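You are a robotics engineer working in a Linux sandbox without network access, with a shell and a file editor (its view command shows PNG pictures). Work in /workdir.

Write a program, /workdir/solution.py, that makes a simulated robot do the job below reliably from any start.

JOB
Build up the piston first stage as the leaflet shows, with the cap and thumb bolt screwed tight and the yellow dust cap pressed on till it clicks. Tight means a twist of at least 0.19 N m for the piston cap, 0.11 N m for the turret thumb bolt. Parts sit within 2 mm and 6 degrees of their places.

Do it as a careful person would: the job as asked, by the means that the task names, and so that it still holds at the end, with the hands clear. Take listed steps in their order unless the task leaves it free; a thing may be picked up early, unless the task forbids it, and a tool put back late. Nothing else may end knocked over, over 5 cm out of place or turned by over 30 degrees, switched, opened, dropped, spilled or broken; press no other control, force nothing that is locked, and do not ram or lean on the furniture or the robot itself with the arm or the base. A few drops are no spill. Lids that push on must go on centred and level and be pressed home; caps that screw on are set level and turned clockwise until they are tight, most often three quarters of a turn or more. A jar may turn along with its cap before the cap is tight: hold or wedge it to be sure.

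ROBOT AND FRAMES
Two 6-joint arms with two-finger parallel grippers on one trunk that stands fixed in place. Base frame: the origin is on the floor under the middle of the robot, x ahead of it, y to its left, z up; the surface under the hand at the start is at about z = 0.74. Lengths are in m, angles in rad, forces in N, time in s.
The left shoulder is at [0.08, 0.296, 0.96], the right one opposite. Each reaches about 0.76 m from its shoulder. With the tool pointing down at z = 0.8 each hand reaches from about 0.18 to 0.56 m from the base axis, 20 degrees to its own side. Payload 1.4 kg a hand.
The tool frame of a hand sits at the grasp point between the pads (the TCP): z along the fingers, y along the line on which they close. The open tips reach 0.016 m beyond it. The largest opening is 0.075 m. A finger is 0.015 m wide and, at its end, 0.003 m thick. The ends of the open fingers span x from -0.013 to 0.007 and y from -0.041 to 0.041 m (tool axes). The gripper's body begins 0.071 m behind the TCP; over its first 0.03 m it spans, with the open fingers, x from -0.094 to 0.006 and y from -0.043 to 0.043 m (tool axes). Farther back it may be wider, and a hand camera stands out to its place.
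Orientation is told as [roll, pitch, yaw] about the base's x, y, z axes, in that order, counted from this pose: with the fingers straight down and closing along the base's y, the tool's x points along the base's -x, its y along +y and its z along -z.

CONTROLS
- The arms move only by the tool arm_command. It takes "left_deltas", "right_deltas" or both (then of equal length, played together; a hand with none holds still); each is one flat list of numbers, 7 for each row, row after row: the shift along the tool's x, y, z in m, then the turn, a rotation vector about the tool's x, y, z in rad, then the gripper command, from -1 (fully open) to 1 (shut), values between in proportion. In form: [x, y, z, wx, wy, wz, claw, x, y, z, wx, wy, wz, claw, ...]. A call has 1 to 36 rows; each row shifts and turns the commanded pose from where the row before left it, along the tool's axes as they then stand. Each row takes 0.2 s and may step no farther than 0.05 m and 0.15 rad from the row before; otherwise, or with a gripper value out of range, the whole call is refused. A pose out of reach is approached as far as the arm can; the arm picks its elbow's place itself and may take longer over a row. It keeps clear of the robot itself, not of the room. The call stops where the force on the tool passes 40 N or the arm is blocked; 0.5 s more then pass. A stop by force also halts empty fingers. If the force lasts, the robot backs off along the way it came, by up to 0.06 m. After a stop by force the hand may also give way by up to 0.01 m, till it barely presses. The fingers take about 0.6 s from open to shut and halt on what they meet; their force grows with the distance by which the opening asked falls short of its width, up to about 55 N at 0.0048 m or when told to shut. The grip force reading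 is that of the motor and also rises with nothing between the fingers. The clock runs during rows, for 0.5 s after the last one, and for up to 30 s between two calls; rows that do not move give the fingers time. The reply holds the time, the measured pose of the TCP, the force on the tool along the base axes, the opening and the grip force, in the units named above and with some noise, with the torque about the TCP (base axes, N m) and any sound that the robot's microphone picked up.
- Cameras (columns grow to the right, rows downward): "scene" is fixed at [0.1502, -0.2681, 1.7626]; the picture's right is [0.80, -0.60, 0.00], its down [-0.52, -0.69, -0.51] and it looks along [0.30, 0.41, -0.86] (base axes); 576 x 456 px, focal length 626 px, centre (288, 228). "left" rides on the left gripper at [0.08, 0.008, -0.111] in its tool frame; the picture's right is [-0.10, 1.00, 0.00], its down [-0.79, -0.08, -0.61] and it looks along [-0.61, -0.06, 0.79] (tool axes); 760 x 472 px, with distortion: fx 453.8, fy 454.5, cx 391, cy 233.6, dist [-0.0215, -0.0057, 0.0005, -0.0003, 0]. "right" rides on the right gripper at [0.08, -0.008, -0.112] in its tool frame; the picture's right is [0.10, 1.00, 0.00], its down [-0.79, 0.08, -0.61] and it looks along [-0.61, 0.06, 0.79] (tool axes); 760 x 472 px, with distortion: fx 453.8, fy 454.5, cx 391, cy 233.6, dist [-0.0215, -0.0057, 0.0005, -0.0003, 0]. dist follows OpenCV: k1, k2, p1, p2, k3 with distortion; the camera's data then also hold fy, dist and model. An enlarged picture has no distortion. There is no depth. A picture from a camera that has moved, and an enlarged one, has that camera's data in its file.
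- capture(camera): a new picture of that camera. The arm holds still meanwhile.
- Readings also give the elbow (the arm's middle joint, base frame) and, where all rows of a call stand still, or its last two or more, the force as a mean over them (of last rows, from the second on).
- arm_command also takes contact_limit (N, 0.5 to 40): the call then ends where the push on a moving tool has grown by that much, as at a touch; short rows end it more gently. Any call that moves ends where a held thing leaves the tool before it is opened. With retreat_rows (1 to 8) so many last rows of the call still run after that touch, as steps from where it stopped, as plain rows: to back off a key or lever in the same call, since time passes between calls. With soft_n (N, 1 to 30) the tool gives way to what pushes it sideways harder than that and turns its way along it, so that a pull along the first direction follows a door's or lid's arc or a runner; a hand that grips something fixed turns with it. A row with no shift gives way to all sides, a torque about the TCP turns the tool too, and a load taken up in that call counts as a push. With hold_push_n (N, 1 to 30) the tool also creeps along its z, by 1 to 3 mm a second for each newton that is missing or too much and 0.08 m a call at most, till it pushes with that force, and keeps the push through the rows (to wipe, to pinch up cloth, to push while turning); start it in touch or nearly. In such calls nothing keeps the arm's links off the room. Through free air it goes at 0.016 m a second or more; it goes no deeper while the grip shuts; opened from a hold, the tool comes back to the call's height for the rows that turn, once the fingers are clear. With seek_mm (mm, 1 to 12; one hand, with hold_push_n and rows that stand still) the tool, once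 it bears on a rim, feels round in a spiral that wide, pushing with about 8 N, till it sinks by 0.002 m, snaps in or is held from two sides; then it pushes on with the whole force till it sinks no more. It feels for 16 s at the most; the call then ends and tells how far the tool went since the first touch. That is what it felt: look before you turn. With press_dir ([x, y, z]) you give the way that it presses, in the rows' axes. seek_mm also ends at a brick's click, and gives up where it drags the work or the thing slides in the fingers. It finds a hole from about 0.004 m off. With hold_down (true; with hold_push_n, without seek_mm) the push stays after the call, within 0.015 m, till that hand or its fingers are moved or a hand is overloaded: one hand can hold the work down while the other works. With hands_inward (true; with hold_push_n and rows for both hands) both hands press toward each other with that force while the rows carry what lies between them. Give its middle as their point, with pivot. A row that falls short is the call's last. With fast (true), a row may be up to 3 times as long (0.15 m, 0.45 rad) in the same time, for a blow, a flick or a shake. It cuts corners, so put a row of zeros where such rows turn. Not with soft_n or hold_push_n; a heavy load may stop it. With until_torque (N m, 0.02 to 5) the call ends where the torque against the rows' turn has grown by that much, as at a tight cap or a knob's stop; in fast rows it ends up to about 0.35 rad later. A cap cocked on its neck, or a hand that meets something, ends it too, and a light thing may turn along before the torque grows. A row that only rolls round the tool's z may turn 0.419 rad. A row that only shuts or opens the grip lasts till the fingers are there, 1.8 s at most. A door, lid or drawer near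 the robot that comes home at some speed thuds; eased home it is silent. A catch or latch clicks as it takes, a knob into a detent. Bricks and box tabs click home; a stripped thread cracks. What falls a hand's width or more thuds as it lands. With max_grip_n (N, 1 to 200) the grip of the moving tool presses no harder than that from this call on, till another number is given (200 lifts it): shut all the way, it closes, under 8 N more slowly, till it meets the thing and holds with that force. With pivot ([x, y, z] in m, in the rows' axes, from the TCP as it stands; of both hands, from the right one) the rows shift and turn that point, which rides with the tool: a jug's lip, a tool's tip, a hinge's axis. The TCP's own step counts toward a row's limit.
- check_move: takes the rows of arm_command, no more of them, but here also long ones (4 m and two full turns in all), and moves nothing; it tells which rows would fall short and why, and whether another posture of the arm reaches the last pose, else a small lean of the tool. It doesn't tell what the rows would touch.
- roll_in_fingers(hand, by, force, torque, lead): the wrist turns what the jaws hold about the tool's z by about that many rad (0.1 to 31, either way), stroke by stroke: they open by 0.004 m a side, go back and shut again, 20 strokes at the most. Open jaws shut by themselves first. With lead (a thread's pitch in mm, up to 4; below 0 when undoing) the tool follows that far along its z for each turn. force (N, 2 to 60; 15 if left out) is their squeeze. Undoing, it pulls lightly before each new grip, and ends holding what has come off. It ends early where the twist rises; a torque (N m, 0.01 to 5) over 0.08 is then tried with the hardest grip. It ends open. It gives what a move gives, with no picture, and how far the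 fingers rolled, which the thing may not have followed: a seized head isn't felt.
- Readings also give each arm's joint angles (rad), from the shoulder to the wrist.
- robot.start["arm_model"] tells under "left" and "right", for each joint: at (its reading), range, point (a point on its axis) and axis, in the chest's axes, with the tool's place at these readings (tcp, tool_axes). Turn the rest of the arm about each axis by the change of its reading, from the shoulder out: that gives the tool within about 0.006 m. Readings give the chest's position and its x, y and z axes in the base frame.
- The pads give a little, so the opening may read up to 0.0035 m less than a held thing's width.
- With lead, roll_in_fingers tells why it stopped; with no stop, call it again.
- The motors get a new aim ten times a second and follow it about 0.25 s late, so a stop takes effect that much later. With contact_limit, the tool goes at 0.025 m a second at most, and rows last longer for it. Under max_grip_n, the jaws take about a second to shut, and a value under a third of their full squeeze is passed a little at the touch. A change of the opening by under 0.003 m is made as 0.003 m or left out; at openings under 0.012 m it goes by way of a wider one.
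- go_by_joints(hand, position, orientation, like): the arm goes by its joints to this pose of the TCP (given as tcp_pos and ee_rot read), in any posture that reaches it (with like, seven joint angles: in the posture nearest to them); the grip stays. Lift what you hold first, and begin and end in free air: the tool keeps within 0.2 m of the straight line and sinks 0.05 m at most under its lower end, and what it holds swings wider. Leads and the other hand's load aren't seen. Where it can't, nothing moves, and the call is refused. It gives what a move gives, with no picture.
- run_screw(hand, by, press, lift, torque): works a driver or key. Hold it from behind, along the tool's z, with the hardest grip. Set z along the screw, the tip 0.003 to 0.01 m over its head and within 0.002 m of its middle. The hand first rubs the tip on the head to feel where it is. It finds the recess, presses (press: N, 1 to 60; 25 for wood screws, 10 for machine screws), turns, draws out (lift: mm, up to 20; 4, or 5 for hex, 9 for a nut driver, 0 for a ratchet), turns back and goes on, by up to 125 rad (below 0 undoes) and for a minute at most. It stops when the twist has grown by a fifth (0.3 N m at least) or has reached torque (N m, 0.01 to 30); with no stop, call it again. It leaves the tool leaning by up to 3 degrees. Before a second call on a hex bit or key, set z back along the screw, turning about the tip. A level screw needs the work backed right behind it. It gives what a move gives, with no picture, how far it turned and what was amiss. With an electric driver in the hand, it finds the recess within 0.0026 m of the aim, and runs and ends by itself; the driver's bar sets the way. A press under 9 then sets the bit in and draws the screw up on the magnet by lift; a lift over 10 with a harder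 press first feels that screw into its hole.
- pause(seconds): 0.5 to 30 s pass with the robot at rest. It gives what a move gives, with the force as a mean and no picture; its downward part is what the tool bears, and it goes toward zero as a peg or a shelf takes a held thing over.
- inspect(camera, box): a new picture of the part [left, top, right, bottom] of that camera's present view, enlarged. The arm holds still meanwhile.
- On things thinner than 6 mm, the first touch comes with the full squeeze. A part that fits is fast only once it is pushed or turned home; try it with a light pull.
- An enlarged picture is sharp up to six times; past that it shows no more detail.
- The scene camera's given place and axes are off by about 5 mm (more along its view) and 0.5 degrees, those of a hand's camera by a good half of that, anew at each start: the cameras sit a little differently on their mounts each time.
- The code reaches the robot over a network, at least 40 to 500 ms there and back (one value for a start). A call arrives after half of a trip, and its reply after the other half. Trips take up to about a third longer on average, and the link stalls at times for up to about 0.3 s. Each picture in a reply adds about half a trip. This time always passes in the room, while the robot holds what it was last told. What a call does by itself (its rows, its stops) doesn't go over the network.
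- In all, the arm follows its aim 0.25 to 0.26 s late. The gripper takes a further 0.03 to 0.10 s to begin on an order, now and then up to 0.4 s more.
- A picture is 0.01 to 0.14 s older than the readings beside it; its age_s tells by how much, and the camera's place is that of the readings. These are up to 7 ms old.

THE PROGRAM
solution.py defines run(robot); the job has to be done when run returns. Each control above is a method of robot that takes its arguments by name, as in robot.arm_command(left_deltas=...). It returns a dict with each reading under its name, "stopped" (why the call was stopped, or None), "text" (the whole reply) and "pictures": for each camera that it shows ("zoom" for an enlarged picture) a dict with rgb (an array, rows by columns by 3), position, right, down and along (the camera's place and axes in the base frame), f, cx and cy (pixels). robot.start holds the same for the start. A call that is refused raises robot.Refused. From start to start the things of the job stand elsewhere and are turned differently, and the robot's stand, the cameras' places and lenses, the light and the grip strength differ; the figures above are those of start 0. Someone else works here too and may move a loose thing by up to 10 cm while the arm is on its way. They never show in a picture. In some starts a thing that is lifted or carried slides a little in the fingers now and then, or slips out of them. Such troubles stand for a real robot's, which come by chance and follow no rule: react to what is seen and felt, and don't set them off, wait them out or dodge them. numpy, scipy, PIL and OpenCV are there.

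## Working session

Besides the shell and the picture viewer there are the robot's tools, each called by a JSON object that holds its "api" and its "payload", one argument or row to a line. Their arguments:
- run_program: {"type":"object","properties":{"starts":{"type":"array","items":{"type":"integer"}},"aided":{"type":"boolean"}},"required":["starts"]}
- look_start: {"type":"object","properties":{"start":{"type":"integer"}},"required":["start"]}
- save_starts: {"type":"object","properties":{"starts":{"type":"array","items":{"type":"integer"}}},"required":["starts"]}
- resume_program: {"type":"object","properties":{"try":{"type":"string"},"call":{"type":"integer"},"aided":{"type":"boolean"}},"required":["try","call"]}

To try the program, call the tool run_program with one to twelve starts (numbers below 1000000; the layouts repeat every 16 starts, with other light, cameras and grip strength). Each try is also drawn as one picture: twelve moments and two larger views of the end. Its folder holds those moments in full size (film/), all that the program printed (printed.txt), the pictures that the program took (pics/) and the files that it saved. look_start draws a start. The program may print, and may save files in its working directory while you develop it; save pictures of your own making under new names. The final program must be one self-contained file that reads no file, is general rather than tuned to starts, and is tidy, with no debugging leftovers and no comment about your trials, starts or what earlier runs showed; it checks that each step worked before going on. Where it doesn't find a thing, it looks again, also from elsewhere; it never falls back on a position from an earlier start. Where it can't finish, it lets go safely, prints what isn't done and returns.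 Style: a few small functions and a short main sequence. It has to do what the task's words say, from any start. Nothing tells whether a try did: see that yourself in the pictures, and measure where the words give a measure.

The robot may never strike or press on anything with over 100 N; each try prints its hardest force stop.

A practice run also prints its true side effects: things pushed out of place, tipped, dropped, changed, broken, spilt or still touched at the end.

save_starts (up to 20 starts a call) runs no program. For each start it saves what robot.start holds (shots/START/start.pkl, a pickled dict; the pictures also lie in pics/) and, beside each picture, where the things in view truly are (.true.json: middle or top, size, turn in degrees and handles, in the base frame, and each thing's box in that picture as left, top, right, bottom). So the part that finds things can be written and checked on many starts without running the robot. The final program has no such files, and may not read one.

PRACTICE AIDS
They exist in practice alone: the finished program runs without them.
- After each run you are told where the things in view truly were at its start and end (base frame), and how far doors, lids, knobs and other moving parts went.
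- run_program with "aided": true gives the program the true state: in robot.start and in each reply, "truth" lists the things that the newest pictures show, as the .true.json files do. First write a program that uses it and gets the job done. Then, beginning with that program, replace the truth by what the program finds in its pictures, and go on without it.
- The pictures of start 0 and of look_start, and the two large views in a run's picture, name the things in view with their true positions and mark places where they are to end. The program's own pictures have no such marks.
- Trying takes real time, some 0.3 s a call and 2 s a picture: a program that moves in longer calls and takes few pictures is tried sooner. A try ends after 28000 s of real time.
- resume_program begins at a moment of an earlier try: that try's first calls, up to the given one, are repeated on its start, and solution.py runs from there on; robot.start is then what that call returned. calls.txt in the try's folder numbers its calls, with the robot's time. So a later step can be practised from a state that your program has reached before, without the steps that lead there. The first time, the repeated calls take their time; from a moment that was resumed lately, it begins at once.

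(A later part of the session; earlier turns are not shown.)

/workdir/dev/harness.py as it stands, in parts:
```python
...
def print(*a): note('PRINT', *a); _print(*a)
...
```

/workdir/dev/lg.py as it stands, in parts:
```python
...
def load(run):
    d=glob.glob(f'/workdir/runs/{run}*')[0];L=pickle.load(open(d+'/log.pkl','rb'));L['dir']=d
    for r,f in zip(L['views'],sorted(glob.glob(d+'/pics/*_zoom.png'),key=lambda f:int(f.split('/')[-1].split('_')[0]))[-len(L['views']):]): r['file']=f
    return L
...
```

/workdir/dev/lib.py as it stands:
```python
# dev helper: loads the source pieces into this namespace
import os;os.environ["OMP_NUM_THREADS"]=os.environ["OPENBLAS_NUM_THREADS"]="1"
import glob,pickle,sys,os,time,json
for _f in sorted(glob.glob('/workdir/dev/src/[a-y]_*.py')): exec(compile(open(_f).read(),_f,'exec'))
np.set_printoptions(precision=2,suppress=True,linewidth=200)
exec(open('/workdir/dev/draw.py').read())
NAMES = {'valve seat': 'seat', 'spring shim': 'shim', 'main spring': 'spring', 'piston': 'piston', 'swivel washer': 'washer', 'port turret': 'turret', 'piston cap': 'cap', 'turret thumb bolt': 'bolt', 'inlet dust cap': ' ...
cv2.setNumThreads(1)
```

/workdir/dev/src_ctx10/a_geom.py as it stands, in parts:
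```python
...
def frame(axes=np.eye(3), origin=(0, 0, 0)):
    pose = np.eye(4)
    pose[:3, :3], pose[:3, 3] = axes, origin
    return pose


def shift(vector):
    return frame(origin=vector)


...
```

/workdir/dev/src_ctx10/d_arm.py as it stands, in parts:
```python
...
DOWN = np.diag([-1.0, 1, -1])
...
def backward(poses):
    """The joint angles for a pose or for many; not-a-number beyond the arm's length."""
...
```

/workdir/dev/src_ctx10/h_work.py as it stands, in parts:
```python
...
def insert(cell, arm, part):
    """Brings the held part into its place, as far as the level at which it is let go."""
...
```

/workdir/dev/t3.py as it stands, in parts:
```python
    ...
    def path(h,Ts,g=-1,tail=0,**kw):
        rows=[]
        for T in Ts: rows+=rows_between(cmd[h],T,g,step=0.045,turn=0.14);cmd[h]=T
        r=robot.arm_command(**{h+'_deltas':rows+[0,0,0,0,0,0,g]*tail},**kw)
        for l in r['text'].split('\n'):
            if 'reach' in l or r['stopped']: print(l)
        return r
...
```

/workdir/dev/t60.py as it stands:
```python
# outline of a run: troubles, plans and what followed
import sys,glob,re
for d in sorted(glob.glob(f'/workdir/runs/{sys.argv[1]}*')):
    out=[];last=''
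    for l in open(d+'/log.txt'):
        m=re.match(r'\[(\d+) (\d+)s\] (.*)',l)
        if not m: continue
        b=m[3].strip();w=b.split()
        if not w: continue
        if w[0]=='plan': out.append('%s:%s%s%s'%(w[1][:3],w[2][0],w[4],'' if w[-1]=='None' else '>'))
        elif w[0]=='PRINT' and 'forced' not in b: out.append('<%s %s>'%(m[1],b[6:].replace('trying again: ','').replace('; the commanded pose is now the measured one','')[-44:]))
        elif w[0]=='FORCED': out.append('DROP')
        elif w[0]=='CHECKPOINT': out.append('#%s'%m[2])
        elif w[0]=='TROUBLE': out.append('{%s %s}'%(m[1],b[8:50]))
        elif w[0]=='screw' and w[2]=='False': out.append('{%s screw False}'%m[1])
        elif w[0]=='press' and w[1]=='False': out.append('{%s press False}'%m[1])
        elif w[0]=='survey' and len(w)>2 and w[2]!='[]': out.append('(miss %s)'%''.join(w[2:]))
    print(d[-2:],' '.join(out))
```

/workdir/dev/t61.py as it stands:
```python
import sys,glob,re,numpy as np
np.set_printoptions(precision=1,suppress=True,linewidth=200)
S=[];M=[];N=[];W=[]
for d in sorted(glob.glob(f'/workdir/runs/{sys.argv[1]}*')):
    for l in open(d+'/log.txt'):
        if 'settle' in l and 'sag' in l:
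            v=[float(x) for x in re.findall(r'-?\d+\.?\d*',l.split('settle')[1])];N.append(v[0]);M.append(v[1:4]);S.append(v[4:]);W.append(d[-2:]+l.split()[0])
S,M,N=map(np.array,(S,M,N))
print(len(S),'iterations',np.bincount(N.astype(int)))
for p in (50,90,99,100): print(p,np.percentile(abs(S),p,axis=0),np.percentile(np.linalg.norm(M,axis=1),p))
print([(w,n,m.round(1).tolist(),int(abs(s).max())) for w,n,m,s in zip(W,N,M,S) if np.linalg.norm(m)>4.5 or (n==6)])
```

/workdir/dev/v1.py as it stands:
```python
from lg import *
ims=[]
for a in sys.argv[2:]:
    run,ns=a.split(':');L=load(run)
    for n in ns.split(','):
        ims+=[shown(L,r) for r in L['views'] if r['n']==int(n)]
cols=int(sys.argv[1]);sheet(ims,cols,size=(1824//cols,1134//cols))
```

{"api": "run_program", "payload": {
  "starts": [96,97,98,99,100,101,102,104,105,106,108,110],
  "aided": true
}}

```text
start 96: the program ran to its end; ended at 1440 s after 896 calls; force stops 0; side effects: none; picture: runs/023_start96/film.png
truly, at the start (base frame, m): valve seat middle [0.357, 0.113, 0.748], turned 148.0 degrees; spring shim middle [0.435, 0.26, 0.761], turned -90.0 degrees; main spring middle [0.624, 0.32, 0.765], turned 59.0 degrees; piston middle [0.446, 0.173, 0.773], turned 70.0 degrees; swivel washer middle [0.43, -0.055, 0.761], turned -90.0 degrees; port turret middle [0.39, 0.049, 0.762], turned -77.0 degrees; piston cap middle [0.45, 0.341, 0.772], turned 9.0 degrees; turret thumb bolt middle [0.633, 0.242, 0.763], turned -47.0 degrees; inlet dust cap middle [0.61, -0.133, 0.761], turned 71.0 degrees; first stage body middle [0.53, 0.07, 0.794], turned -90.0 degrees; first stage job board middle [0.505, 0.07, 0.755], turned -90.0 degrees
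truly, at the end (base frame, m): valve seat middle [0.53, 0.069, 0.817], turned 118.0 degrees; spring shim middle [0.53, 0.069, 0.83], turned 75.0 degrees; piston middle [0.53, 0.069, 0.847], turned 136.0 degrees; swivel washer middle [0.531, 0.07, 0.877], turned -122.0 degrees; port turret middle [0.531, 0.07, 0.89], turned -46.0 degrees; piston cap middle [0.53, 0.07, 0.86], turned 128.0 degrees; turret thumb bolt middle [0.53, 0.07, 0.902], turned -78.0 degrees; inlet dust cap middle [0.482, 0.07, 0.802], turned 90.0 degrees
trying again: forced drop
trying again: the shim is not where it was
trying again: the shim does not go in
trying again: forced drop
trying again: forced drop
all parts are mounted

start 97: the program ran to its end; ended at 1287 s after 734 calls; force stops 0; side effects: none; picture: runs/023_start97/film.png
truly, at the start (base frame, m): valve seat middle [0.373, 0.092, 0.759], turned -151.0 degrees; spring shim middle [0.285, 0.11, 0.761], turned -90.0 degrees; main spring middle [0.305, 0.046, 0.765], turned -167.0 degrees; piston middle [0.223, -0.199, 0.773], turned -169.0 degrees; swivel washer middle [0.28, -0.205, 0.761], turned -90.0 degrees; port turret middle [0.471, -0.305, 0.762], turned 177.0 degrees; turret thumb bolt middle [0.45, -0.353, 0.763], turned 100.0 degrees; inlet dust cap middle [0.255, -0.095, 0.761], turned -47.0 degrees; first stage body middle [0.38, -0.08, 0.794], turned -90.0 degrees; first stage job board middle [0.355, -0.08, 0.755], turned -90.0 degrees; first stage leaflet middle [0.632, -0.097, 0.873], turned -94.0 degrees
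truly, at the end (base frame, m): valve seat middle [0.381, -0.08, 0.817], turned 168.0 degrees; spring shim middle [0.381, -0.08, 0.83], turned -138.0 degrees; main spring middle [0.381, -0.08, 0.846], turned -167.0 degrees; port turret middle [0.38, -0.08, 0.89], turned 135.0 degrees; piston cap middle [0.38, -0.08, 0.86], turned -59.0 degrees; turret thumb bolt middle [0.38, -0.08, 0.902], turned 141.0 degrees; inlet dust cap middle [0.331, -0.08, 0.802], turned 90.0 degrees; blue hose middle [0.503, -0.505, 0.744]; red hose middle [0.502, -0.623, 0.744]; first stage body middle [0.38, -0.08, 0.794], turned -90.0 degrees; first stage job board middle [0.355, -0.08, 0.755], turned -90.0 degrees
trying again: forced drop
trying again: forced drop
trying again: the washer is not seen in the fingers
trying again: forced drop
all parts are mounted

start 98: the program ran to its end; ended at 1384 s after 760 calls; force stops 0; side effects: none; picture: runs/023_start98/film.png
truly, at the start (base frame, m): valve seat middle [0.539, 0.128, 0.759], turned 127.0 degrees; spring shim middle [0.335, 0.16, 0.761], turned -90.0 degrees; main spring middle [0.31, -0.056, 0.765], turned -171.0 degrees; piston middle [0.356, 0.338, 0.762], turned 124.0 degrees; swivel washer middle [0.33, -0.155, 0.761], turned -90.0 degrees; port turret middle [0.368, -0.274, 0.762], turned 174.0 degrees; piston cap middle [0.4, 0.198, 0.772], turned 25.0 degrees; turret thumb bolt middle [0.426, -0.211, 0.763], turned -106.0 degrees; inlet dust cap middle [0.482, -0.15, 0.761], turned -59.0 degrees; first stage body middle [0.43, -0.03, 0.794], turned -90.0 degrees; first stage job board middle [0.405, -0.03, 0.755], turned -90.0 degrees; first stage leaflet middle [0.673, 0.021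, 0.873], turned -89.0 degrees
truly, at the end (base frame, m): valve seat middle [0.43, -0.03, 0.817], turned 158.0 degrees; spring shim middle [0.43, -0.031, 0.83], turned -116.0 degrees; main spring middle [0.43, -0.03, 0.846], turned 120.0 degrees; piston middle [0.43, -0.031, 0.847], turned -82.0 degrees; swivel washer middle [0.43, -0.031, 0.877], turned -59.0 degrees; port turret middle [0.43, -0.031, 0.89], turned 161.0 degrees; piston cap middle [0.43, -0.03, 0.86], turned 148.0 degrees; turret thumb bolt middle [0.43, -0.03, 0.902], turned -132.0 degrees; inlet dust cap middle [0.381, -0.03, 0.802], turned 90.0 degrees; blue hose middle [0.552, -0.455, 0.744]; red hose middle [0.552, -0.573, 0.744]
trying again: forced drop
trying again: forced drop
trying again: the piston lies at another angle
trying again: forced drop
all parts are mounted

start 99: the program ran to its end; ended at 976 s after 553 calls; force stops 0; side effects: none; picture: runs/023_start99/film.png
truly, at the start (base frame, m): valve seat middle [0.642, 0.141, 0.759], turned -149.0 degrees; spring shim middle [0.435, 0.21, 0.761], turned -90.0 degrees; main spring middle [0.336, 0.091, 0.753], turned -84.0 degrees; piston middle [0.417, 0.089, 0.773], turned -7.0 degrees; swivel washer middle [0.43, -0.105, 0.761], turned -90.0 degrees; port turret middle [0.417, -0.24, 0.762], turned -36.0 degrees; piston cap middle [0.622, 0.048, 0.772], turned 178.0 degrees; turret thumb bolt middle [0.505, 0.208, 0.763], turned 110.0 degrees; inlet dust cap middle [0.418, -0.059, 0.761], turned -82.0 degrees; first stage body middle [0.53, 0.02, 0.794], turned -90.0 degrees; first stage job board middle [0.505, 0.02, 0.755], turned -90.0 degrees
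truly, at the end (base frame, m): valve seat middle [0.53, 0.02, 0.817], turned -162.0 degrees; spring shim middle [0.53, 0.02, 0.83], turned 162.0 degrees; main spring middle [0.53, 0.02, 0.846], turned -121.0 degrees; piston middle [0.53, 0.02, 0.847], turned -51.0 degrees; swivel washer middle [0.494, -0.034, 0.772], turned -90.0 degrees; port turret middle [0.417, -0.24, 0.762], turned -36.0 degrees; piston cap middle [0.53, 0.02, 0.86], turned 128.0 degrees; turret thumb bolt middle [0.505, 0.208, 0.763], turned 110.0 degrees; inlet dust cap middle [0.418, -0.059, 0.761], turned -82.0 degrees
trying again: forced drop
trying again: forced drop
the washer is nowhere to be seen
not done: washer, turret, bolt, dust

start 100: the program ran to its end; ended at 464 s after 255 calls; force stops 0; side effects: none; picture: runs/023_start100/film.png
truly, at the start (base frame, m): valve seat middle [0.312, 0.2, 0.759], turned -54.0 degrees; spring shim middle [0.335, 0.16, 0.761], turned -90.0 degrees; main spring middle [0.36, 0.116, 0.765], turned -84.0 degrees; piston middle [0.498, 0.211, 0.773], turned -179.0 degrees; swivel washer middle [0.33, -0.155, 0.761], turned -90.0 degrees; port turret middle [0.255, -0.063, 0.758], turned -105.0 degrees; piston cap middle [0.296, 0.02, 0.772], turned 78.0 degrees; turret thumb bolt middle [0.534, 0.157, 0.763], turned -74.0 degrees; inlet dust cap middle [0.269, -0.238, 0.761], turned -158.0 degrees; first stage body middle [0.43, -0.03, 0.794], turned -90.0 degrees; first stage job board middle [0.405, -0.03, 0.755], turned -90.0 degrees; first stage leaflet middle [0.692, -0.107, 0.873], turned -96.0 degrees
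truly, at the end (base frame, m): valve seat middle [0.43, -0.03, 0.817], turned -9.0 degrees; spring shim middle [0.407, 0.027, 0.772], turned -91.0 degrees; main spring middle [0.36, 0.116, 0.765], turned -84.0 degrees; piston middle [0.498, 0.211, 0.773], turned -179.0 degrees; swivel washer middle [0.33, -0.155, 0.761], turned -90.0 degrees; port turret middle [0.255, -0.063, 0.758], turned -105.0 degrees; piston cap middle [0.412, 0.189, 0.772], turned -179.0 degrees; turret thumb bolt middle [0.534, 0.157, 0.763], turned -74.0 degrees; inlet dust cap middle [0.269, -0.238, 0.761], turned -158.0 degrees; blue hose middle [0.552, -0.455, 0.744]; red hose middle [0.552, -0.573, 0.744]
trying again: forced drop
the shim is nowhere to be seen
not done: shim, spring, piston, cap, washer, turret, bolt, dust

start 101: the program ran to its end; ended at 1769 s after 881 calls; force stops 0; side effects: none; picture: runs/023_start101/film.png
truly, at the start (base frame, m): valve seat middle [0.406, 0.307, 0.759], turned -8.0 degrees; spring shim middle [0.335, 0.26, 0.761], turned -90.0 degrees; main spring middle [0.344, 0.159, 0.765], turned 100.0 degrees; piston middle [0.268, 0.326, 0.773], turned 89.0 degrees; swivel washer middle [0.33, -0.055, 0.761], turned -90.0 degrees; port turret middle [0.305, 0.026, 0.762], turned 32.0 degrees; piston cap middle [0.265, 0.165, 0.772], turned 79.0 degrees; turret thumb bolt middle [0.294, -0.194, 0.763], turned 54.0 degrees; inlet dust cap middle [0.485, -0.118, 0.761], turned -43.0 degrees; first stage body middle [0.43, 0.07, 0.794], turned -90.0 degrees; first stage job board middle [0.405, 0.07, 0.755], turned -90.0 degrees; first stage leaflet middle [0.688, 0.145, 0.873], turned -91.0 degrees
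truly, at the end (base frame, m): valve seat middle [0.431, 0.07, 0.817], turned 156.0 degrees; spring shim middle [0.431, 0.07, 0.83], turned -8.0 degrees; main spring middle [0.431, 0.07, 0.846], turned 122.0 degrees; swivel washer middle [0.431, 0.07, 0.877], turned -6.0 degrees; port turret middle [0.43, 0.07, 0.89], turned 63.0 degrees; piston cap middle [0.43, 0.07, 0.86], turned -162.0 degrees; turret thumb bolt middle [0.43, 0.07, 0.902], turned 83.0 degrees; inlet dust cap middle [0.382, 0.07, 0.802], turned 90.0 degrees; blue hose middle [0.552, -0.355, 0.744]; red hose middle [0.552, -0.473, 0.744]; green hose middle [0.552, -0.591, 0.744]
trying again: forced drop
trying again: the seat lies at another angle
trying again: the seat lies at another angle
trying again: the seat is not where it was
trying again: the seat is not where it was
trying again: forced drop
trying again: the shim is not where it was
trying again: forced drop
all parts are mounted

start 102: the program ran to its end; ended at 1607 s after 889 calls; force stops 0; side effects: none; picture: runs/023_start102/film.png
truly, at the start (base frame, m): valve seat middle [0.588, 0.026, 0.759], turned -100.0 degrees; spring shim middle [0.385, 0.16, 0.761], turned -90.0 degrees; main spring middle [0.285, 0.194, 0.753], turned -89.0 degrees; piston middle [0.417, 0.217, 0.773], turned -104.0 degrees; swivel washer middle [0.38, -0.155, 0.761], turned -90.0 degrees; port turret middle [0.563, -0.154, 0.762], turned -86.0 degrees; piston cap middle [0.579, 0.167, 0.772], turned -2.0 degrees; turret thumb bolt middle [0.327, -0.258, 0.763], turned 104.0 degrees; inlet dust cap middle [0.351, -0.056, 0.761], turned 34.0 degrees; first stage body middle [0.48, -0.03, 0.794], turned -90.0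 degrees; first stage job board middle [0.455, -0.03, 0.755], turned -90.0 degrees; first stage leaflet middle [0.71, -0.03, 0.873], turned -90.0 degrees
truly, at the end (base frame, m): valve seat middle [0.48, -0.03, 0.817], turned -100.0 degrees; spring shim middle [0.48, -0.03, 0.83], turned -48.0 degrees; main spring middle [0.48, -0.03, 0.846], turned 75.0 degrees; piston middle [0.48, -0.03, 0.847], turned 166.0 degrees; swivel washer middle [0.48, -0.03, 0.877], turned -73.0 degrees; port turret middle [0.563, -0.154, 0.762], turned -86.0 degrees; piston cap middle [0.48, -0.03, 0.86], turned 176.0 degrees; turret thumb bolt middle [0.327, -0.258, 0.763], turned 104.0 degrees; inlet dust cap middle [0.351, -0.056, 0.761], turned 34.0 degrees; blue hose middle [0.602, -0.455, 0.744]
trying again: forced drop
trying again: the right arm fell short
trying again: the right arm fell short
trying again: the right arm fell short
trying again: the right arm fell short
trying again: the cap is not where it was
trying again: stopped in row 4 (left hand): the held thing left the tool; the commanded pose is now the measured one
trying again: the cap is not where it was
trying again: forced drop
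trying again: the turret lies at another angle
trying again: the turret is not where it was
trying again: the turret lies at another angle
trying again: the turret is not where it was
trying again: the right arm fell short
trying again: the right arm fell short
trying again: the right arm fell short
trying again: the right arm fell short
trying again: the right arm fell short
trying again: the right arm fell short
trying again: the right arm fell short
trying again: the right arm fell short
trying again: the right arm fell short
trying again: the left arm fell short
not done: turret, bolt, dust

start 104: the program ran to its end; ended at 1786 s after 847 calls; force stops 0; side effects: none; picture: runs/023_start104/film.png
truly, at the start (base frame, m): valve seat middle [0.386, 0.109, 0.759], turned -123.0 degrees; spring shim middle [0.335, 0.11, 0.761], turned -90.0 degrees; main spring middle [0.524, 0.077, 0.765], turned -179.0 degrees; piston middle [0.513, 0.136, 0.773], turned 155.0 degrees; swivel washer middle [0.33, -0.205, 0.761], turned -90.0 degrees; port turret middle [0.291, -0.025, 0.762], turned 155.0 degrees; piston cap middle [0.341, 0.244, 0.761], turned 86.0 degrees; turret thumb bolt middle [0.28, -0.327, 0.763], turned -71.0 degrees; inlet dust cap middle [0.36, 0.023, 0.761], turned -22.0 degrees; first stage body middle [0.43, -0.08, 0.794], turned -90.0 degrees; first stage job board middle [0.405, -0.08, 0.755], turned -90.0 degrees; first stage leaflet middle [0.681, -0.07, 0.873], turned -88.0 degrees
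truly, at the end (base frame, m): valve seat middle [0.431, -0.08, 0.817], turned -122.0 degrees; spring shim middle [0.431, -0.08, 0.83], turned -25.0 degrees; main spring middle [0.431, -0.08, 0.846], turned -159.0 degrees; piston middle [0.431, -0.08, 0.847], turned 124.0 degrees; port turret middle [0.43, -0.08, 0.89], turned 51.0 degrees; piston cap middle [0.43, -0.08, 0.86], turned 37.0 degrees; inlet dust cap middle [0.382, -0.08, 0.802], turned -90.0 degrees; blue hose middle [0.553, -0.505, 0.744]; first stage body middle [0.43, -0.08, 0.794], turned -90.0 degrees; first stage job board middle [0.405, -0.08, 0.755], turned -90.0 degrees
trying again: forced drop
trying again: the left arm cannot reach there
trying again: forced drop
trying again: forced drop
trying again: stopped in row 5 (left hand): the held thing left the tool; the commanded pose is now the measured one
trying again: the turret lies at another angle
trying again: stopped in row 18 (left hand): the held thing left the tool; the commanded pose is now the measured one
all parts are mounted

start 105: the program ran to its end; ended at 1257 s after 769 calls; force stops 0; side effects: none; picture: runs/023_start105/film.png
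truly, at the start (base frame, m): valve seat middle [0.391, 0.099, 0.759], turned -59.0 degrees; spring shim middle [0.435, 0.26, 0.761], turned -90.0 degrees; main spring middle [0.529, 0.238, 0.765], turned -168.0 degrees; piston middle [0.414, 0.359, 0.762], turned -110.0 degrees; swivel washer middle [0.43, -0.055, 0.761], turned -90.0 degrees; port turret middle [0.623, -0.199, 0.762], turned -136.0 degrees; piston cap middle [0.542, 0.302, 0.772], turned -130.0 degrees; turret thumb bolt middle [0.486, -0.088, 0.763], turned -99.0 degrees; inlet dust cap middle [0.599, -0.083, 0.761], turned -104.0 degrees; first stage body middle [0.53, 0.07, 0.794], turned -90.0 degrees; first stage job board middle [0.505, 0.07, 0.755], turned -90.0 degrees; red hose middle [0.652, -0.473, 0.744]; blue hose middle [0.652, -0.355, 0.744]
truly, at the end (base frame, m): valve seat middle [0.53, 0.07, 0.817], turned 6.0 degrees; spring shim middle [0.531, 0.07, 0.83], turned -74.0 degrees; main spring middle [0.531, 0.07, 0.846], turned -124.0 degrees; piston middle [0.531, 0.07, 0.847], turned -95.0 degrees; swivel washer middle [0.531, 0.07, 0.877], turned 40.0 degrees; port turret middle [0.531, 0.07, 0.89], turned -80.0 degrees; piston cap middle [0.53, 0.07, 0.86], turned 43.0 degrees; turret thumb bolt middle [0.53, 0.07, 0.902], turned -100.0 degrees; inlet dust cap middle [0.482, 0.07, 0.802], turned -90.0 degrees
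trying again: forced drop
trying again: forced drop
trying again: the left arm fell short
trying again: forced drop
all parts are mounted

start 106: the program ran to its end; ended at 1491 s after 727 calls; force stops 0; side effects: none; picture: runs/023_start106/film.png
truly, at the start (base frame, m): valve seat middle [0.207, -0.051, 0.748], turned -143.0 degrees; spring shim middle [0.285, 0.11, 0.761], turned -90.0 degrees; main spring middle [0.317, 0.036, 0.765], turned -71.0 degrees; piston middle [0.269, -0.059, 0.773], turned 23.0 degrees; swivel washer middle [0.28, -0.205, 0.761], turned -90.0 degrees; port turret middle [0.245, -0.292, 0.762], turned -17.0 degrees; piston cap middle [0.277, 0.196, 0.772], turned -40.0 degrees; turret thumb bolt middle [0.413, -0.203, 0.763], turned -77.0 degrees; inlet dust cap middle [0.413, -0.266, 0.761], turned -102.0 degrees; first stage body middle [0.38, -0.08, 0.794], turned -90.0 degrees; first stage job board middle [0.355, -0.08, 0.755], turned -90.0 degrees; first stage leaflet middle [0.628, -0.136, 0.873], turned -95.0 degrees; blue hose middle [0.502, -0.505, 0.744]; blue hose plug middle [0.607, -0.473, 0.747], turned -90.0 degrees
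truly, at the end (base frame, m): spring shim middle [0.381, -0.08, 0.83], turned 90.0 degrees; main spring middle [0.38, -0.079, 0.846], turned 61.0 degrees; piston middle [0.38, -0.08, 0.847], turned -152.0 degrees; swivel washer middle [0.38, -0.08, 0.877], turned 28.0 degrees; port turret middle [0.38, -0.081, 0.89], turned 88.0 degrees; piston cap middle [0.38, -0.08, 0.86], turned 123.0 degrees; turret thumb bolt middle [0.38, -0.08, 0.902], turned 52.0 degrees; inlet dust cap middle [0.331, -0.08, 0.802], turned 90.0 degrees; blue hose middle [0.502, -0.505, 0.744]; first stage body middle [0.38, -0.08, 0.794], turned -90.0 degrees; red hose middle [0.502, -0.623, 0.744]; first stage job board middle [0.355, -0.08, 0.755], turned -90.0 degrees; blue hose plug middle [0.607, -0.473, 0.747], turned -90.0 degrees
trying again: no free way for the left arm
trying again: forced drop
trying again: the piston is not where it was
trying again: forced drop
trying again: the washer is not seen in the fingers
trying again: forced drop
trying again: the right hand is held up
all parts are mounted

start 108: the program ran to its end; ended at 1216 s after 663 calls; force stops 0; side effects: none; picture: runs/023_start108/film.png
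truly, at the start (base frame, m): valve seat middle [0.324, -0.301, 0.759], turned -111.0 degrees; spring shim middle [0.285, 0.11, 0.761], turned -90.0 degrees; main spring middle [0.264, 0.002, 0.765], turned 62.0 degrees; piston middle [0.469, 0.172, 0.773], turned 75.0 degrees; swivel washer middle [0.28, -0.205, 0.761], turned -90.0 degrees; port turret middle [0.266, -0.37, 0.758], turned 93.0 degrees; piston cap middle [0.426, 0.104, 0.772], turned 44.0 degrees; turret thumb bolt middle [0.477, -0.295, 0.763], turned -90.0 degrees; inlet dust cap middle [0.243, -0.11, 0.761], turned 133.0 degrees; first stage body middle [0.38, -0.08, 0.794], turned -90.0 degrees; first stage job board middle [0.355, -0.08, 0.755], turned -90.0 degrees; first stage leaflet middle [0.639, -0.134, 0.873], turned -87.0 degrees; blue hose middle [0.502, -0.505, 0.744]; blue hose plug middle [0.607, -0.473, 0.747], turned -90.0 degrees
truly, at the end (base frame, m): valve seat middle [0.38, -0.08, 0.817], turned 9.0 degrees; spring shim middle [0.38, -0.08, 0.83], turned 141.0 degrees; main spring middle [0.38, -0.08, 0.846], turned 16.0 degrees; swivel washer middle [0.38, -0.08, 0.877], turned -81.0 degrees; piston cap middle [0.38, -0.08, 0.86], turned -164.0 degrees; turret thumb bolt middle [0.38, -0.08, 0.902], turned -134.0 degrees; inlet dust cap middle [0.331, -0.08, 0.802], turned 90.0 degrees; blue hose middle [0.502, -0.505, 0.744]; first stage body middle [0.38, -0.08, 0.794], turned -90.0 degrees; red hose middle [0.502, -0.623, 0.744]; first stage job board middle [0.355, -0.08, 0.755], turned -90.0 degrees; blue hose plug middle [0.607, -0.473, 0.747], turned -90.0 degrees
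trying again: forced drop
trying again: stopped in row 8 (left hand): the held thing left the tool; the commanded pose is now the measured one
trying again: forced drop
trying again: forced drop
all parts are mounted

start 110: the program ran to its end; ended at 1273 s after 696 calls; force stops 0; side effects: fs dust on the floor; picture: runs/023_start110/film.png
truly, at the start (base frame, m): valve seat middle [0.232, 0.023, 0.759], turned -43.0 degrees; spring shim middle [0.285, 0.11, 0.761], turned -90.0 degrees; main spring middle [0.341, 0.05, 0.765], turned -142.0 degrees; piston middle [0.444, -0.275, 0.773], turned 17.0 degrees; swivel washer middle [0.28, -0.205, 0.761], turned -90.0 degrees; port turret middle [0.24, -0.049, 0.762], turned 162.0 degrees; piston cap middle [0.458, 0.034, 0.772], turned -143.0 degrees; turret thumb bolt middle [0.474, 0.101, 0.763], turned 157.0 degrees; inlet dust cap middle [0.203, -0.195, 0.756], turned -79.0 degrees; first stage body middle [0.38, -0.08, 0.794], turned -90.0 degrees; first stage job board middle [0.355, -0.08, 0.755], turned -90.0 degrees; first stage leaflet middle [0.629, -0.077, 0.873], turned -88.0 degrees; blue hose middle [0.502, -0.505, 0.744]; blue hose plug middle [0.607, -0.473, 0.747], turned -90.0 degrees
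truly, at the end (base frame, m): port turret middle [0.38, -0.08, 0.89], turned -90.0 degrees; piston cap middle [0.38, -0.08, 0.86], turned 101.0 degrees; turret thumb bolt middle [0.38, -0.08, 0.902], turned 172.0 degrees; blue hose middle [0.502, -0.505, 0.744]; red hose middle [0.502, -0.623, 0.744]; first stage body middle [0.38, -0.08, 0.794], turned -90.0 degrees; first stage job board middle [0.355, -0.08, 0.755], turned -90.0 degrees
trying again: forced drop
trying again: forced drop
trying again: the turret is not where it was
trying again: forced drop
the dust is nowhere to be seen
not done: dust
```

```bash
cd /workdir; python3 dev/t60.py 023 | sed 's/ (left hand): the held thing left the tool/ SLIP/g; s/ (right hand): the held thing left the tool/ SLIP/g'; python3 dev/t61.py 023 | sed 's/np.float64//g' | cut -c1-900
```

```text
00 #110 cap:l90> sea:l-23 #207 shi:l-15 DROP (miss ['shim']) (miss ['shim']) <253 the shim is nowhere to be seen> <255 ing, piston, cap, washer, turret, bolt, dust>
01 #90 cap:l98> sea:l-7 DROP sea:l-38 <108 the seat lies at another angle> sea:l68 <111 the seat lies at another angle> sea:l-0 <114 the seat is not where it was> sea:l-82 <167 the seat is not where it was> sea:l23 #548 shi:l-0 DROP shi:l-38 <300 the shim is not where it was> shi:l-0 #644 spr:l-7 #699 pis:l-15 #760 cap:l-60 #1109 was:l-15 DROP was:r-30 #1212 tur:l-15 #1279 bol:l-30 #1619 dus:r-52> dus:r75 #1763 <881 all parts are mounted>
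02 #232 cap:l-112> sea:l-38 #323 shi:l-30 DROP shi:l-52 #436 spr:r-82 <271 the right arm fell short> spr:r-82 <274 the right arm fell short> spr:r-82 <277 the right arm fell short> spr:r-82 <280 the right arm fell short> spr:l90> spr:l-60 #543 pis:l-30 #592 cap:r60 <364 the cap is not where it was> cap:l-82 <433  4 SLIP> cap:r52 <494 the cap is not where it was> cap:l-75 #1268 was:r-23 DROP was:r-45 #1366 tur:r-23 <753 the turret lies at another angle> tur:r-112> <756 the turret is not where it was> tur:r-23 <799 the turret lies at another angle> tur:r-112> <802 the turret is not where it was> tur:r-82 <858 the right arm fell short> tur:r-82 <861 the right arm fell short> tur:r-82 <864 the right arm fell short> tur:r-82 <867 the right arm fell short> tur:r-82 <870 the right arm fell short> tur:r-82 <873 the right arm fell short> tur:r-82 <876 the right arm fell short> tur:r-82 <879 the right arm fell short> tur:r-82 <882 the right arm fell short> tur:l-82 <887 the left arm fell short> <889 not done: turret, bolt, dust>
04 #96 cap:l82> sea:r-23 #211 shi:r-0 DROP shi:l-23 <143 the left arm cannot reach there> shi:r-0 #399 spr:l-23 #490 pis:l-30 #568 cap:r45 #835 was:r-7 DROP was:r-30 #949 tur:r-15 DROP tur:l-112> tur:l-60 <515  5 SLIP> tur:r45 <525 the turret lies at another angle> tur:l-82 <537 18 SLIP> tur:l-30 #1248 bol:r-15 #1604 dus:l-52> dus:l75 #1780 <847 all parts are mounted>
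05 #69 sea:l-23 #127 shi:l-23 DROP shi:l-45 #188 spr:l-30 #237 pis:l-30 DROP pis:l-30 #335 cap:l60 <246 the left arm fell short> cap:l38 #673 was:l-30 DROP was:r-45 #770 tur:r-45 #831 bol:l-38 #1160 dus:r-52 #1252 <768 all parts are mounted>
06 #89 cap:l-60> <60 no free way for the left arm> cap:l-90> sea:r23 #225 shi:l-15 DROP shi:r7 #332 spr:r-0 #379 pis:r-7 <197 the piston is not where it was> pis:r45 #460 cap:l-60 #692 was:r-0 DROP was:r-30 <384 the washer is not seen in the fingers> was:r-0 #842 tur:r7 #903 bol:r-15 DROP bol:r7 #1257 dus:r-52> dus:r-82 <655 the right hand is held up> dus:l90 #1485 <727 all parts are mounted>
08 #79 sea:r-0 #141 shi:r-0 DROP shi:l-0 <119  8 SLIP> shi:l-30 #273 spr:r-0 DROP spr:r-23 #359 pis:l-23 #415 cap:l-75 #648 was:r-0 DROP was:r-30 #728 tur:r-15 #792 bol:r-15 #1072 dus:l-52> dus:l90 #1211 <663 all parts are mounted>
10 #168 sea:r-0 #230 shi:r-0 DROP shi:l-23 #302 spr:r-7 #348 pis:r-15 #391 cap:l60 #611 was:r-7 DROP was:r-30 #686 tur:r-15 <395 the turret is not where it was> tur:r7 #758 bol:l-30 #1053 dus:r52> DROP (miss ['dust']) (miss ['dust']) <694 the dust is nowhere to be seen> <696 not done: dust>
96 #68 cap:l-90> sea:l-23 #156 shi:l-23 DROP shi:l-45 <118 the shim is not where it was> shi:l-23 <208 the shim does not go in> shi:l15 #363 spr:l-30 #426 pis:l-30 DROP pis:l-82 #579 cap:l-60 #880 was:l-30 DROP was:l-30 #963 tur:l-30 #1015 bol:l-38 #1331 dus:r30 #1434 <896 all parts are mounted>
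97 #75 cap:l112> sea:r-15 #174 shi:r-7 DROP shi:l-45 #293 spr:r-7 #339 pis:r15 #388 cap:r45 #609 was:r-7 DROP was:r-38 <402 the washer is not seen in the fingers> was:r7 #750 tur:r-15 #798 bol:r-15 #1090 dus:l-52> DROP dus:r-60> dus:r90 #1281 <734 all parts are mounted>
98 #79 sea:l-23 #171 shi:l-15 DROP shi:r45 #270 spr:r-7 DROP spr:r-82 #375 pis:l-142> pis:r60 <245 the piston lies at another angle> pis:r38 #500 cap:l-68 #769 was:r-15 DROP was:r-38 #853 tur:r-15 #907 bol:r-15 #1230 dus:r-52> dus:r75 #1378 <760 all parts are mounted>
99 #148 cap:l45> sea:l-38 #267 shi:l-30 DROP shi:l-30 #341 spr:r75 #402 pis:l-30 #457 cap:l-38 #722 was:l-30 DROP (miss ['washer']) (miss ['washer']) <551 the washer is nowhere to be seen> <553 not done: washer, turret, bolt, dust>
560 iterations [  1 267 122  94  54  15   7]
50 [1. 1. 7. 3. 2. 2.] 1.0717042378081485
90 [ 3.   5.  11.   8.1  5.   6. ] 2.1650465062711897
99 [ 6.  12.  18.  19.  16.4 15. ] 3.433672960782197
100 [ 8. 14. 20. 20. 20. 20.] 12.18020114776435
[('04[177', (6.0), [1.0, -0.4, 1.9], 7), ('04[223', (6.0), [-0.9, -0.4, -0.5], 5), ('04[811', (6.0), [0.7, -0.9, 1.0], 4), ('05[284', (6.0), [0.2, -1.3, 1.6], 16), ('05[735', (6.0), [0.2, -0.0, 0.6], 6), ('06[655', (1.0), [2.5, 8.0, 8.8], 10), ('97[722', (6.0), [0.4, -1.2, 0.2], 2), ('98[747', (6.0), [0.2, 0.1, 0.2], 3)]
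```

```bash
cd /workdir; grep -n "  ! " runs/023_start102/log.txt | cut -c1-260 | awk 'NR<=3 || NR==6 || NR==8|| NR==9 || NR>=15'; grep "  ! " runs/023_start105/log.txt | grep -v heard | cut -c1-260
```

```text
163:[187 341s]   ! heard: thud
300:[432 758s]   ! stopped in row 4 (left hand): the held thing left the tool; the commanded pose is now the measured one
```

```bash
cd /workdir; cat > dev/t66.py <<'E'
from lg import *
for run,ns in (('023_start102',None),('023_start105',None)):
    L=load(run);seen=0
    for c in L['calls']:
        t=c['reply'].get('text','')
        if 'out of reach' in t:
            h='left' if 'left_deltas' in c['kw'] else 'right';foot=shift([0.06,0.3*(1 if h=='left' else -1),0.96]);r=c['reply']
            q=backward(inv(foot)@frame(Rotation.from_euler('xyz',r[h+'_ee_rot']).as_matrix()@DOWN,r[h+'_tcp_pos']))
            print(run,c['n'],len(c['kw'][h+'_deltas'])//7,'rows',[l[:230] for l in t.split('\n') if 'out of reach' in l] if c['n'] in (270,857,886,245) else '','q',q,r[h+'_tcp_pos'])
E
python3 dev/t66.py; awk -F'[][ ]' '$2>=266 && $2<=281' runs/023_start102/log.txt | cut -c1-150 | head -8;  awk -F'[][ ]' '$2>=748 && $2<=862' runs/023_start102/log.txt | grep -v station | cut -c1-150 | awk '!/recognise turret -/'
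```

```text
023_start102 270 19 rows ["right hand out of reach, approached as far as the arm can: row 18 (row 18: the arm would meet the robot's body; short by 0.006 m and 0.017 rad)"] q [ 1.28  1.12  0.79  1.14 -0.06  1.76] [0.2668, 0.1986, 0.812]
023_start102 273 2 rows  q [ 1.28  1.12  0.79  1.14 -0.06  1.76] [0.2665, 0.1986, 0.8121]
023_start102 276 2 rows  q [ 1.28  1.12  0.79  1.14 -0.06  1.76] [0.2668, 0.1986, 0.8122]
023_start102 279 2 rows  q [ 1.28  1.12  0.8   1.14 -0.06  1.76] [0.2664, 0.1986, 0.812]
023_start102 857 8 rows ["right hand out of reach, approached as far as the arm can: row 7 (row 7: the arm would meet the robot's body; short by 0.016 m and 0.07 rad)"] q [0.88 0.36 2.08 0.76 0.22 0.11] [0.1997, -0.0806, 0.8224]
023_start102 860 2 rows  q [0.88 0.36 2.09 0.75 0.23 0.1 ] [0.1986, -0.0802, 0.8213]
023_start102 863 2 rows  q [0.88 0.36 2.09 0.74 0.23 0.09] [0.1975, -0.0792, 0.8212]
023_start102 866 2 rows  q [0.88 0.36 2.09 0.74 0.23 0.09] [0.1974, -0.0789, 0.8213]
023_start102 869 2 rows  q [0.88 0.37 2.09 0.75 0.23 0.08] [0.1969, -0.0793, 0.8212]
023_start102 872 2 rows  q [0.88 0.37 2.09 0.74 0.24 0.08] [0.1969, -0.079, 0.8211]
023_start102 875 2 rows  q [0.88 0.37 2.09 0.74 0.24 0.08] [0.1971, -0.0791, 0.8211]
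023_start102 878 2 rows  q [0.88 0.36 2.09 0.74 0.24 0.07] [0.197, -0.0788, 0.8212]
023_start102 881 2 rows  q [0.88 0.37 2.09 0.75 0.24 0.07] [0.1972, -0.0788, 0.8213]
023_start102 886 20 rows ["left hand out of reach, approached as far as the arm can: row 20 (row 20: the arm would meet the robot's body; short by 0.01 m and 0.017 rad)"] q [-1.06  0.76  1.49  1.03 -0.21  1.93] [0.197, -0.0982, 0.8149]
023_start105 246 6 rows  q [-0.78  1.07  0.95  1.13  1.01 -1.58] [0.5306, 0.0685, 0.9108]
[266 436s] seen_at_place shim right 77.83 sc 0.50 true [-0.   0.  77.5]
[266 436s] CHECKPOINT shim
[266 436s] plan spring right lean -82 w 27 cost 2.43 None
[271 449s] PRINT trying again: the right arm fell short
[271 449s] plan spring right lean -82 w 27 cost 2.63 None
[274 453s] PRINT trying again: the right arm fell short
[274 453s] plan spring right lean -82 w 27 cost 2.83 None
[277 457s] PRINT trying again: the right arm fell short
[748 1366s] seen_at_place washer left 124.71 sc 0.35 true [ -0.    0.  124.5]
[748 1366s] CHECKPOINT washer
[748 1366s] plan turret right lean -23 w 38 cost 0.36 None
[753 1376s]   recognise turret 0.28 [  89. -113.   15.] [ 0.68  0.74 -0.  ] err [ 6.2 11.   4.3]
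[753 1376s] PRINT trying again: the turret lies at another angle
[753 1376s] plan turret right lean -112 w 38 cost 1.99 (array([ -55. , -221. ,   18.9]), array([0., 1., 0.]))
[756 1382s]   recognise turret 0.11 [  86. -113.   18.] [ 0.64  0.75 -0.13] err [ 2.6 11.   6.9]
[756 1382s] PRINT trying again: the turret is not where it was
[765 1394s]   recognise turret 0.02 [118. 156.  20.] [0.   0.43 0.9 ] err [ 35.5 280.4   9.2]
[769 1398s]   recognise turret 0.09 [-271. -173.    6.] [-0.82 -0.57  0.01] err [-354.3  -49.1   -5.2]
[793 1436s]   recognise turret 0.48 [  80. -124.   11.] [0. 0. 1.] err [-3.4  0.3  0.4]
[794 1436s]   recognise turret 0.53 [  79. -123.   12.] [0.01 0.01 1.  ] err [-3.5  0.6  0.6]
[794 1436s] survey missing []
[794 1436s] plan turret right lean -23 w 38 cost 0.52 None
[799 1449s]   recognise turret 0.28 [  88. -109.   16.] [0.66 0.75 0.01] err [ 5.  14.6  4.7]
[799 1449s] PRINT trying again: the turret lies at another angle
[799 1449s] plan turret right lean -112 w 38 cost 2.18 (array([ -55. , -221. ,   18.9]), array([0., 1., 0.]))
[802 1455s]   recognise turret 0.13 [  90. -111.   16.] [ 0.7   0.71 -0.01] err [ 6.8 13.5  5.1]
[802 1455s] PRINT trying again: the turret is not where it was
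[811 1467s]   recognise turret 0.01 [119. 157.  20.] [-0.01  0.42  0.91] err [ 36.  281.1   8.6]
[837 1509s]   recognise turret 0.49 [  80. -124.   12.] [0. 0. 1.] err [-2.7 -0.1  1.4]
[839 1509s]   recognise turret 0.54 [  80. -124.   12.] [0.   0.01 1.  ] err [-2.9  0.   1.4]
[845 1523s]   recognise turret 0.05 [126. 150.  16.] [ 0.14 -0.4   0.91] err [ 42.9 273.6   4.8]
[850 1536s]   recognise turret 0.27 [-255.   90.   10.] [-0.56  0.83 -0.  ] err [-338.3  214.1   -0.7]
[855 1548s]   recognise turret 0.31 [-303.  -59.    9.] [ 0.63  0.78 -0.  ] err [-385.8   65.2   -2.1]
[855 1548s] survey missing []
[855 1548s] plan turret right lean -82 w 38 cost 13.45 None
[858 1554s] PRINT trying again: the right arm fell short
[858 1554s] plan turret right lean -82 w 38 cost 13.65 None
[861 1558s] PRINT trying again: the right arm fell short
[861 1558s] plan turret right lean -82 w 38 cost 13.85 None
```

```bash
cd /workdir; python3 dev/v1.py 3 023_start102:753,799,794,855,850,364 ; awk -F'[][ ]' '$2>=358 && $2<=500' runs/023_start102/log.txt | grep -v station | awk '!/recognise cap -/ && !/recognise cap 0.[01]/' | cut -c1-140 | head -50; python3 - <<'E'
import sys;sys.path.insert(0,'/workdir/dev')
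from lg import *
L=load('023_start105')
print([l[:250] for l in L['calls'][244]['reply']['text'].split('\n') if 'out of reach' in l]);print([l[:140] for l in L['notes'] if l.startswith(('[23','[24')) and l[4]==' '][-9:])
E
```

```text
[359 592s] seen_at_place piston right 73.86 sc 0.72 true [-0.   0.  73.5]
[359 592s] CHECKPOINT piston
[359 592s] plan cap right lean 60 w 43 cost 0.51 None
[364 602s] PRINT trying again: the cap is not where it was
[369 612s]   recognise cap 0.38 [-120.   51.   22.] [-0.01 -1.   -0.01] err [-5.9  1.1  0.6]
[370 612s]   recognise cap 0.39 [-120.   51.   21.] [-0.01 -1.   -0.01] err [-6.   0.9  0.3]
[378 627s]   recognise cap 0.22 [-118.   53.   24.] [-0.01 -1.   -0.01] err [-4.2  2.8  3.1]
[384 650s]   recognise cap 0.47 [-119.   50.   22.] [ 0.   -1.   -0.01] err [-4.7 -0.1  1.1]
[389 660s]   recognise cap 0.33 [-119.   52.   23.] [-0.   -1.   -0.01] err [-4.6  2.   1.8]
[400 682s]   recognise cap 0.32 [-118.   50.   21.] [ 0.   -1.   -0.01] err [-4.5 -0.4  0.4]
[408 698s]   recognise cap 0.37 [-116.   49.   21.] [-0.   -1.    0.01] err [-2.2 -1.1  0.1]
[421 737s]   recognise cap 0.50 [-114.   48.   19.] [-0.   -1.    0.02] err [ 0.1 -2.2 -1.7]
[421 737s] survey missing []
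[421 737s] plan cap left lean -82 w 43 cost 0.64 None
[424 743s]   recognise cap 0.41 [-113.   51.   20.] [ 0.01 -1.    0.02] err [ 0.6  1.4 -0.6]
[426 749s]   settle 2 [-0.35  0.01 -1.06] sag [  2.   2. -10.   6.   1.   2.]
[427 749s]   recognise cap 0.48 [-115.   50.   21.] [-0.   -1.    0.02] err [-1.4  0.4  0.4]
[428 751s]   settle 1 [0.63 0.07 1.26] sag [ 2.  3. -9.  5.  0.  2.]
[429 753s]   creep [ -0.01   0.   -15.26] went [  0.29  -0.65 -15.3 ]
[431 756s] pick gap 42.00 of 42.80
[432 758s]   ! stopped in row 4 (left hand): the held thing left the tool; the commanded pose is now the measured one
[433 759s] PRINT trying again: stopped in row 4 (left hand): the held thing left the tool; the commanded pose is now the measured one
[435 762s] put_away left
[438 764s]   recognise cap 0.34 [-117.   51.   23.] [-0.11 -0.99 -0.  ] err [-3.9  2.1  1.6]
[439 764s]   recognise cap 0.27 [-117.   47.   20.] [-0.11 -0.99  0.06] err [-4.4 -2.  -1.4]
[445 780s]   recognise cap 0.29 [-118.   52.   24.] [-0.11 -0.99 -0.  ] err [-4.7  2.9  2.8]
[453 803s]   recognise cap 0.47 [-118.   49.   23.] [-0.11 -0.99  0.01] err [-4.9  0.4  1.6]
[468 833s]   recognise cap 0.34 [-117.   49.   22.] [-0.1  -0.99 -0.01] err [-4.3 -0.5  0.6]
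[476 849s]   recognise cap 0.39 [-115.   48.   22.] [-0.11 -0.99  0.01] err [-1.5 -1.   1.1]
[489 887s]   recognise cap 0.49 [-113.   47.   20.] [-0.11 -0.99  0.02] err [ 0.2 -1.6 -0.9]
[489 887s] survey missing []
[489 887s] plan cap right lean 52 w 43 cost 0.73 None
[494 901s] PRINT trying again: the cap is not where it was
[499 912s]   recognise cap 0.32 [-119.   50.   22.] [-0.12 -0.99 -0.01] err [-5.6  0.5  0.6]
[]
['[234 345s]   recognise cap 0.49 [ 19. 227.  21.] [-0.67 -0.74  0.  ] err [-0.7  2.8 -0.5]', '[235 349s]   settle 1 [0.63 0.54 2.7 ] sag [ 1. -0. -6. -2.  2.  1.]', '[236 349s]   recognise cap 0.48 [ 19. 224.  21.] [-0.68 -0.73  0.01] err [-1.  -0.4 -0.3]', '[237 351s]   settle 1 [-0.19  0.72  0.69] sag [ 1.  0. -5. -4.  1.  1.]', '[238 353s]   creep [  0.    -0.   -14.69] went [  0.1    0.01 -14.53]', '[240 356s] pick gap 42.00 of 42.80', '[245 370s] watch xyz [ -1.35  -1.74 133.58] tilt [-0.62 -0.01] load [-30.51  -0.07  21.42] -60 sc [0.52 0.51] err [-0.8  0.3  0.6]', '[246 374s]   settle 1 [ 0.65 -1.06  2.65] sag [ 1.  0. -5. -4.  1.  1.]', '[246 374s] PRINT trying again: the left arm fell short']
```

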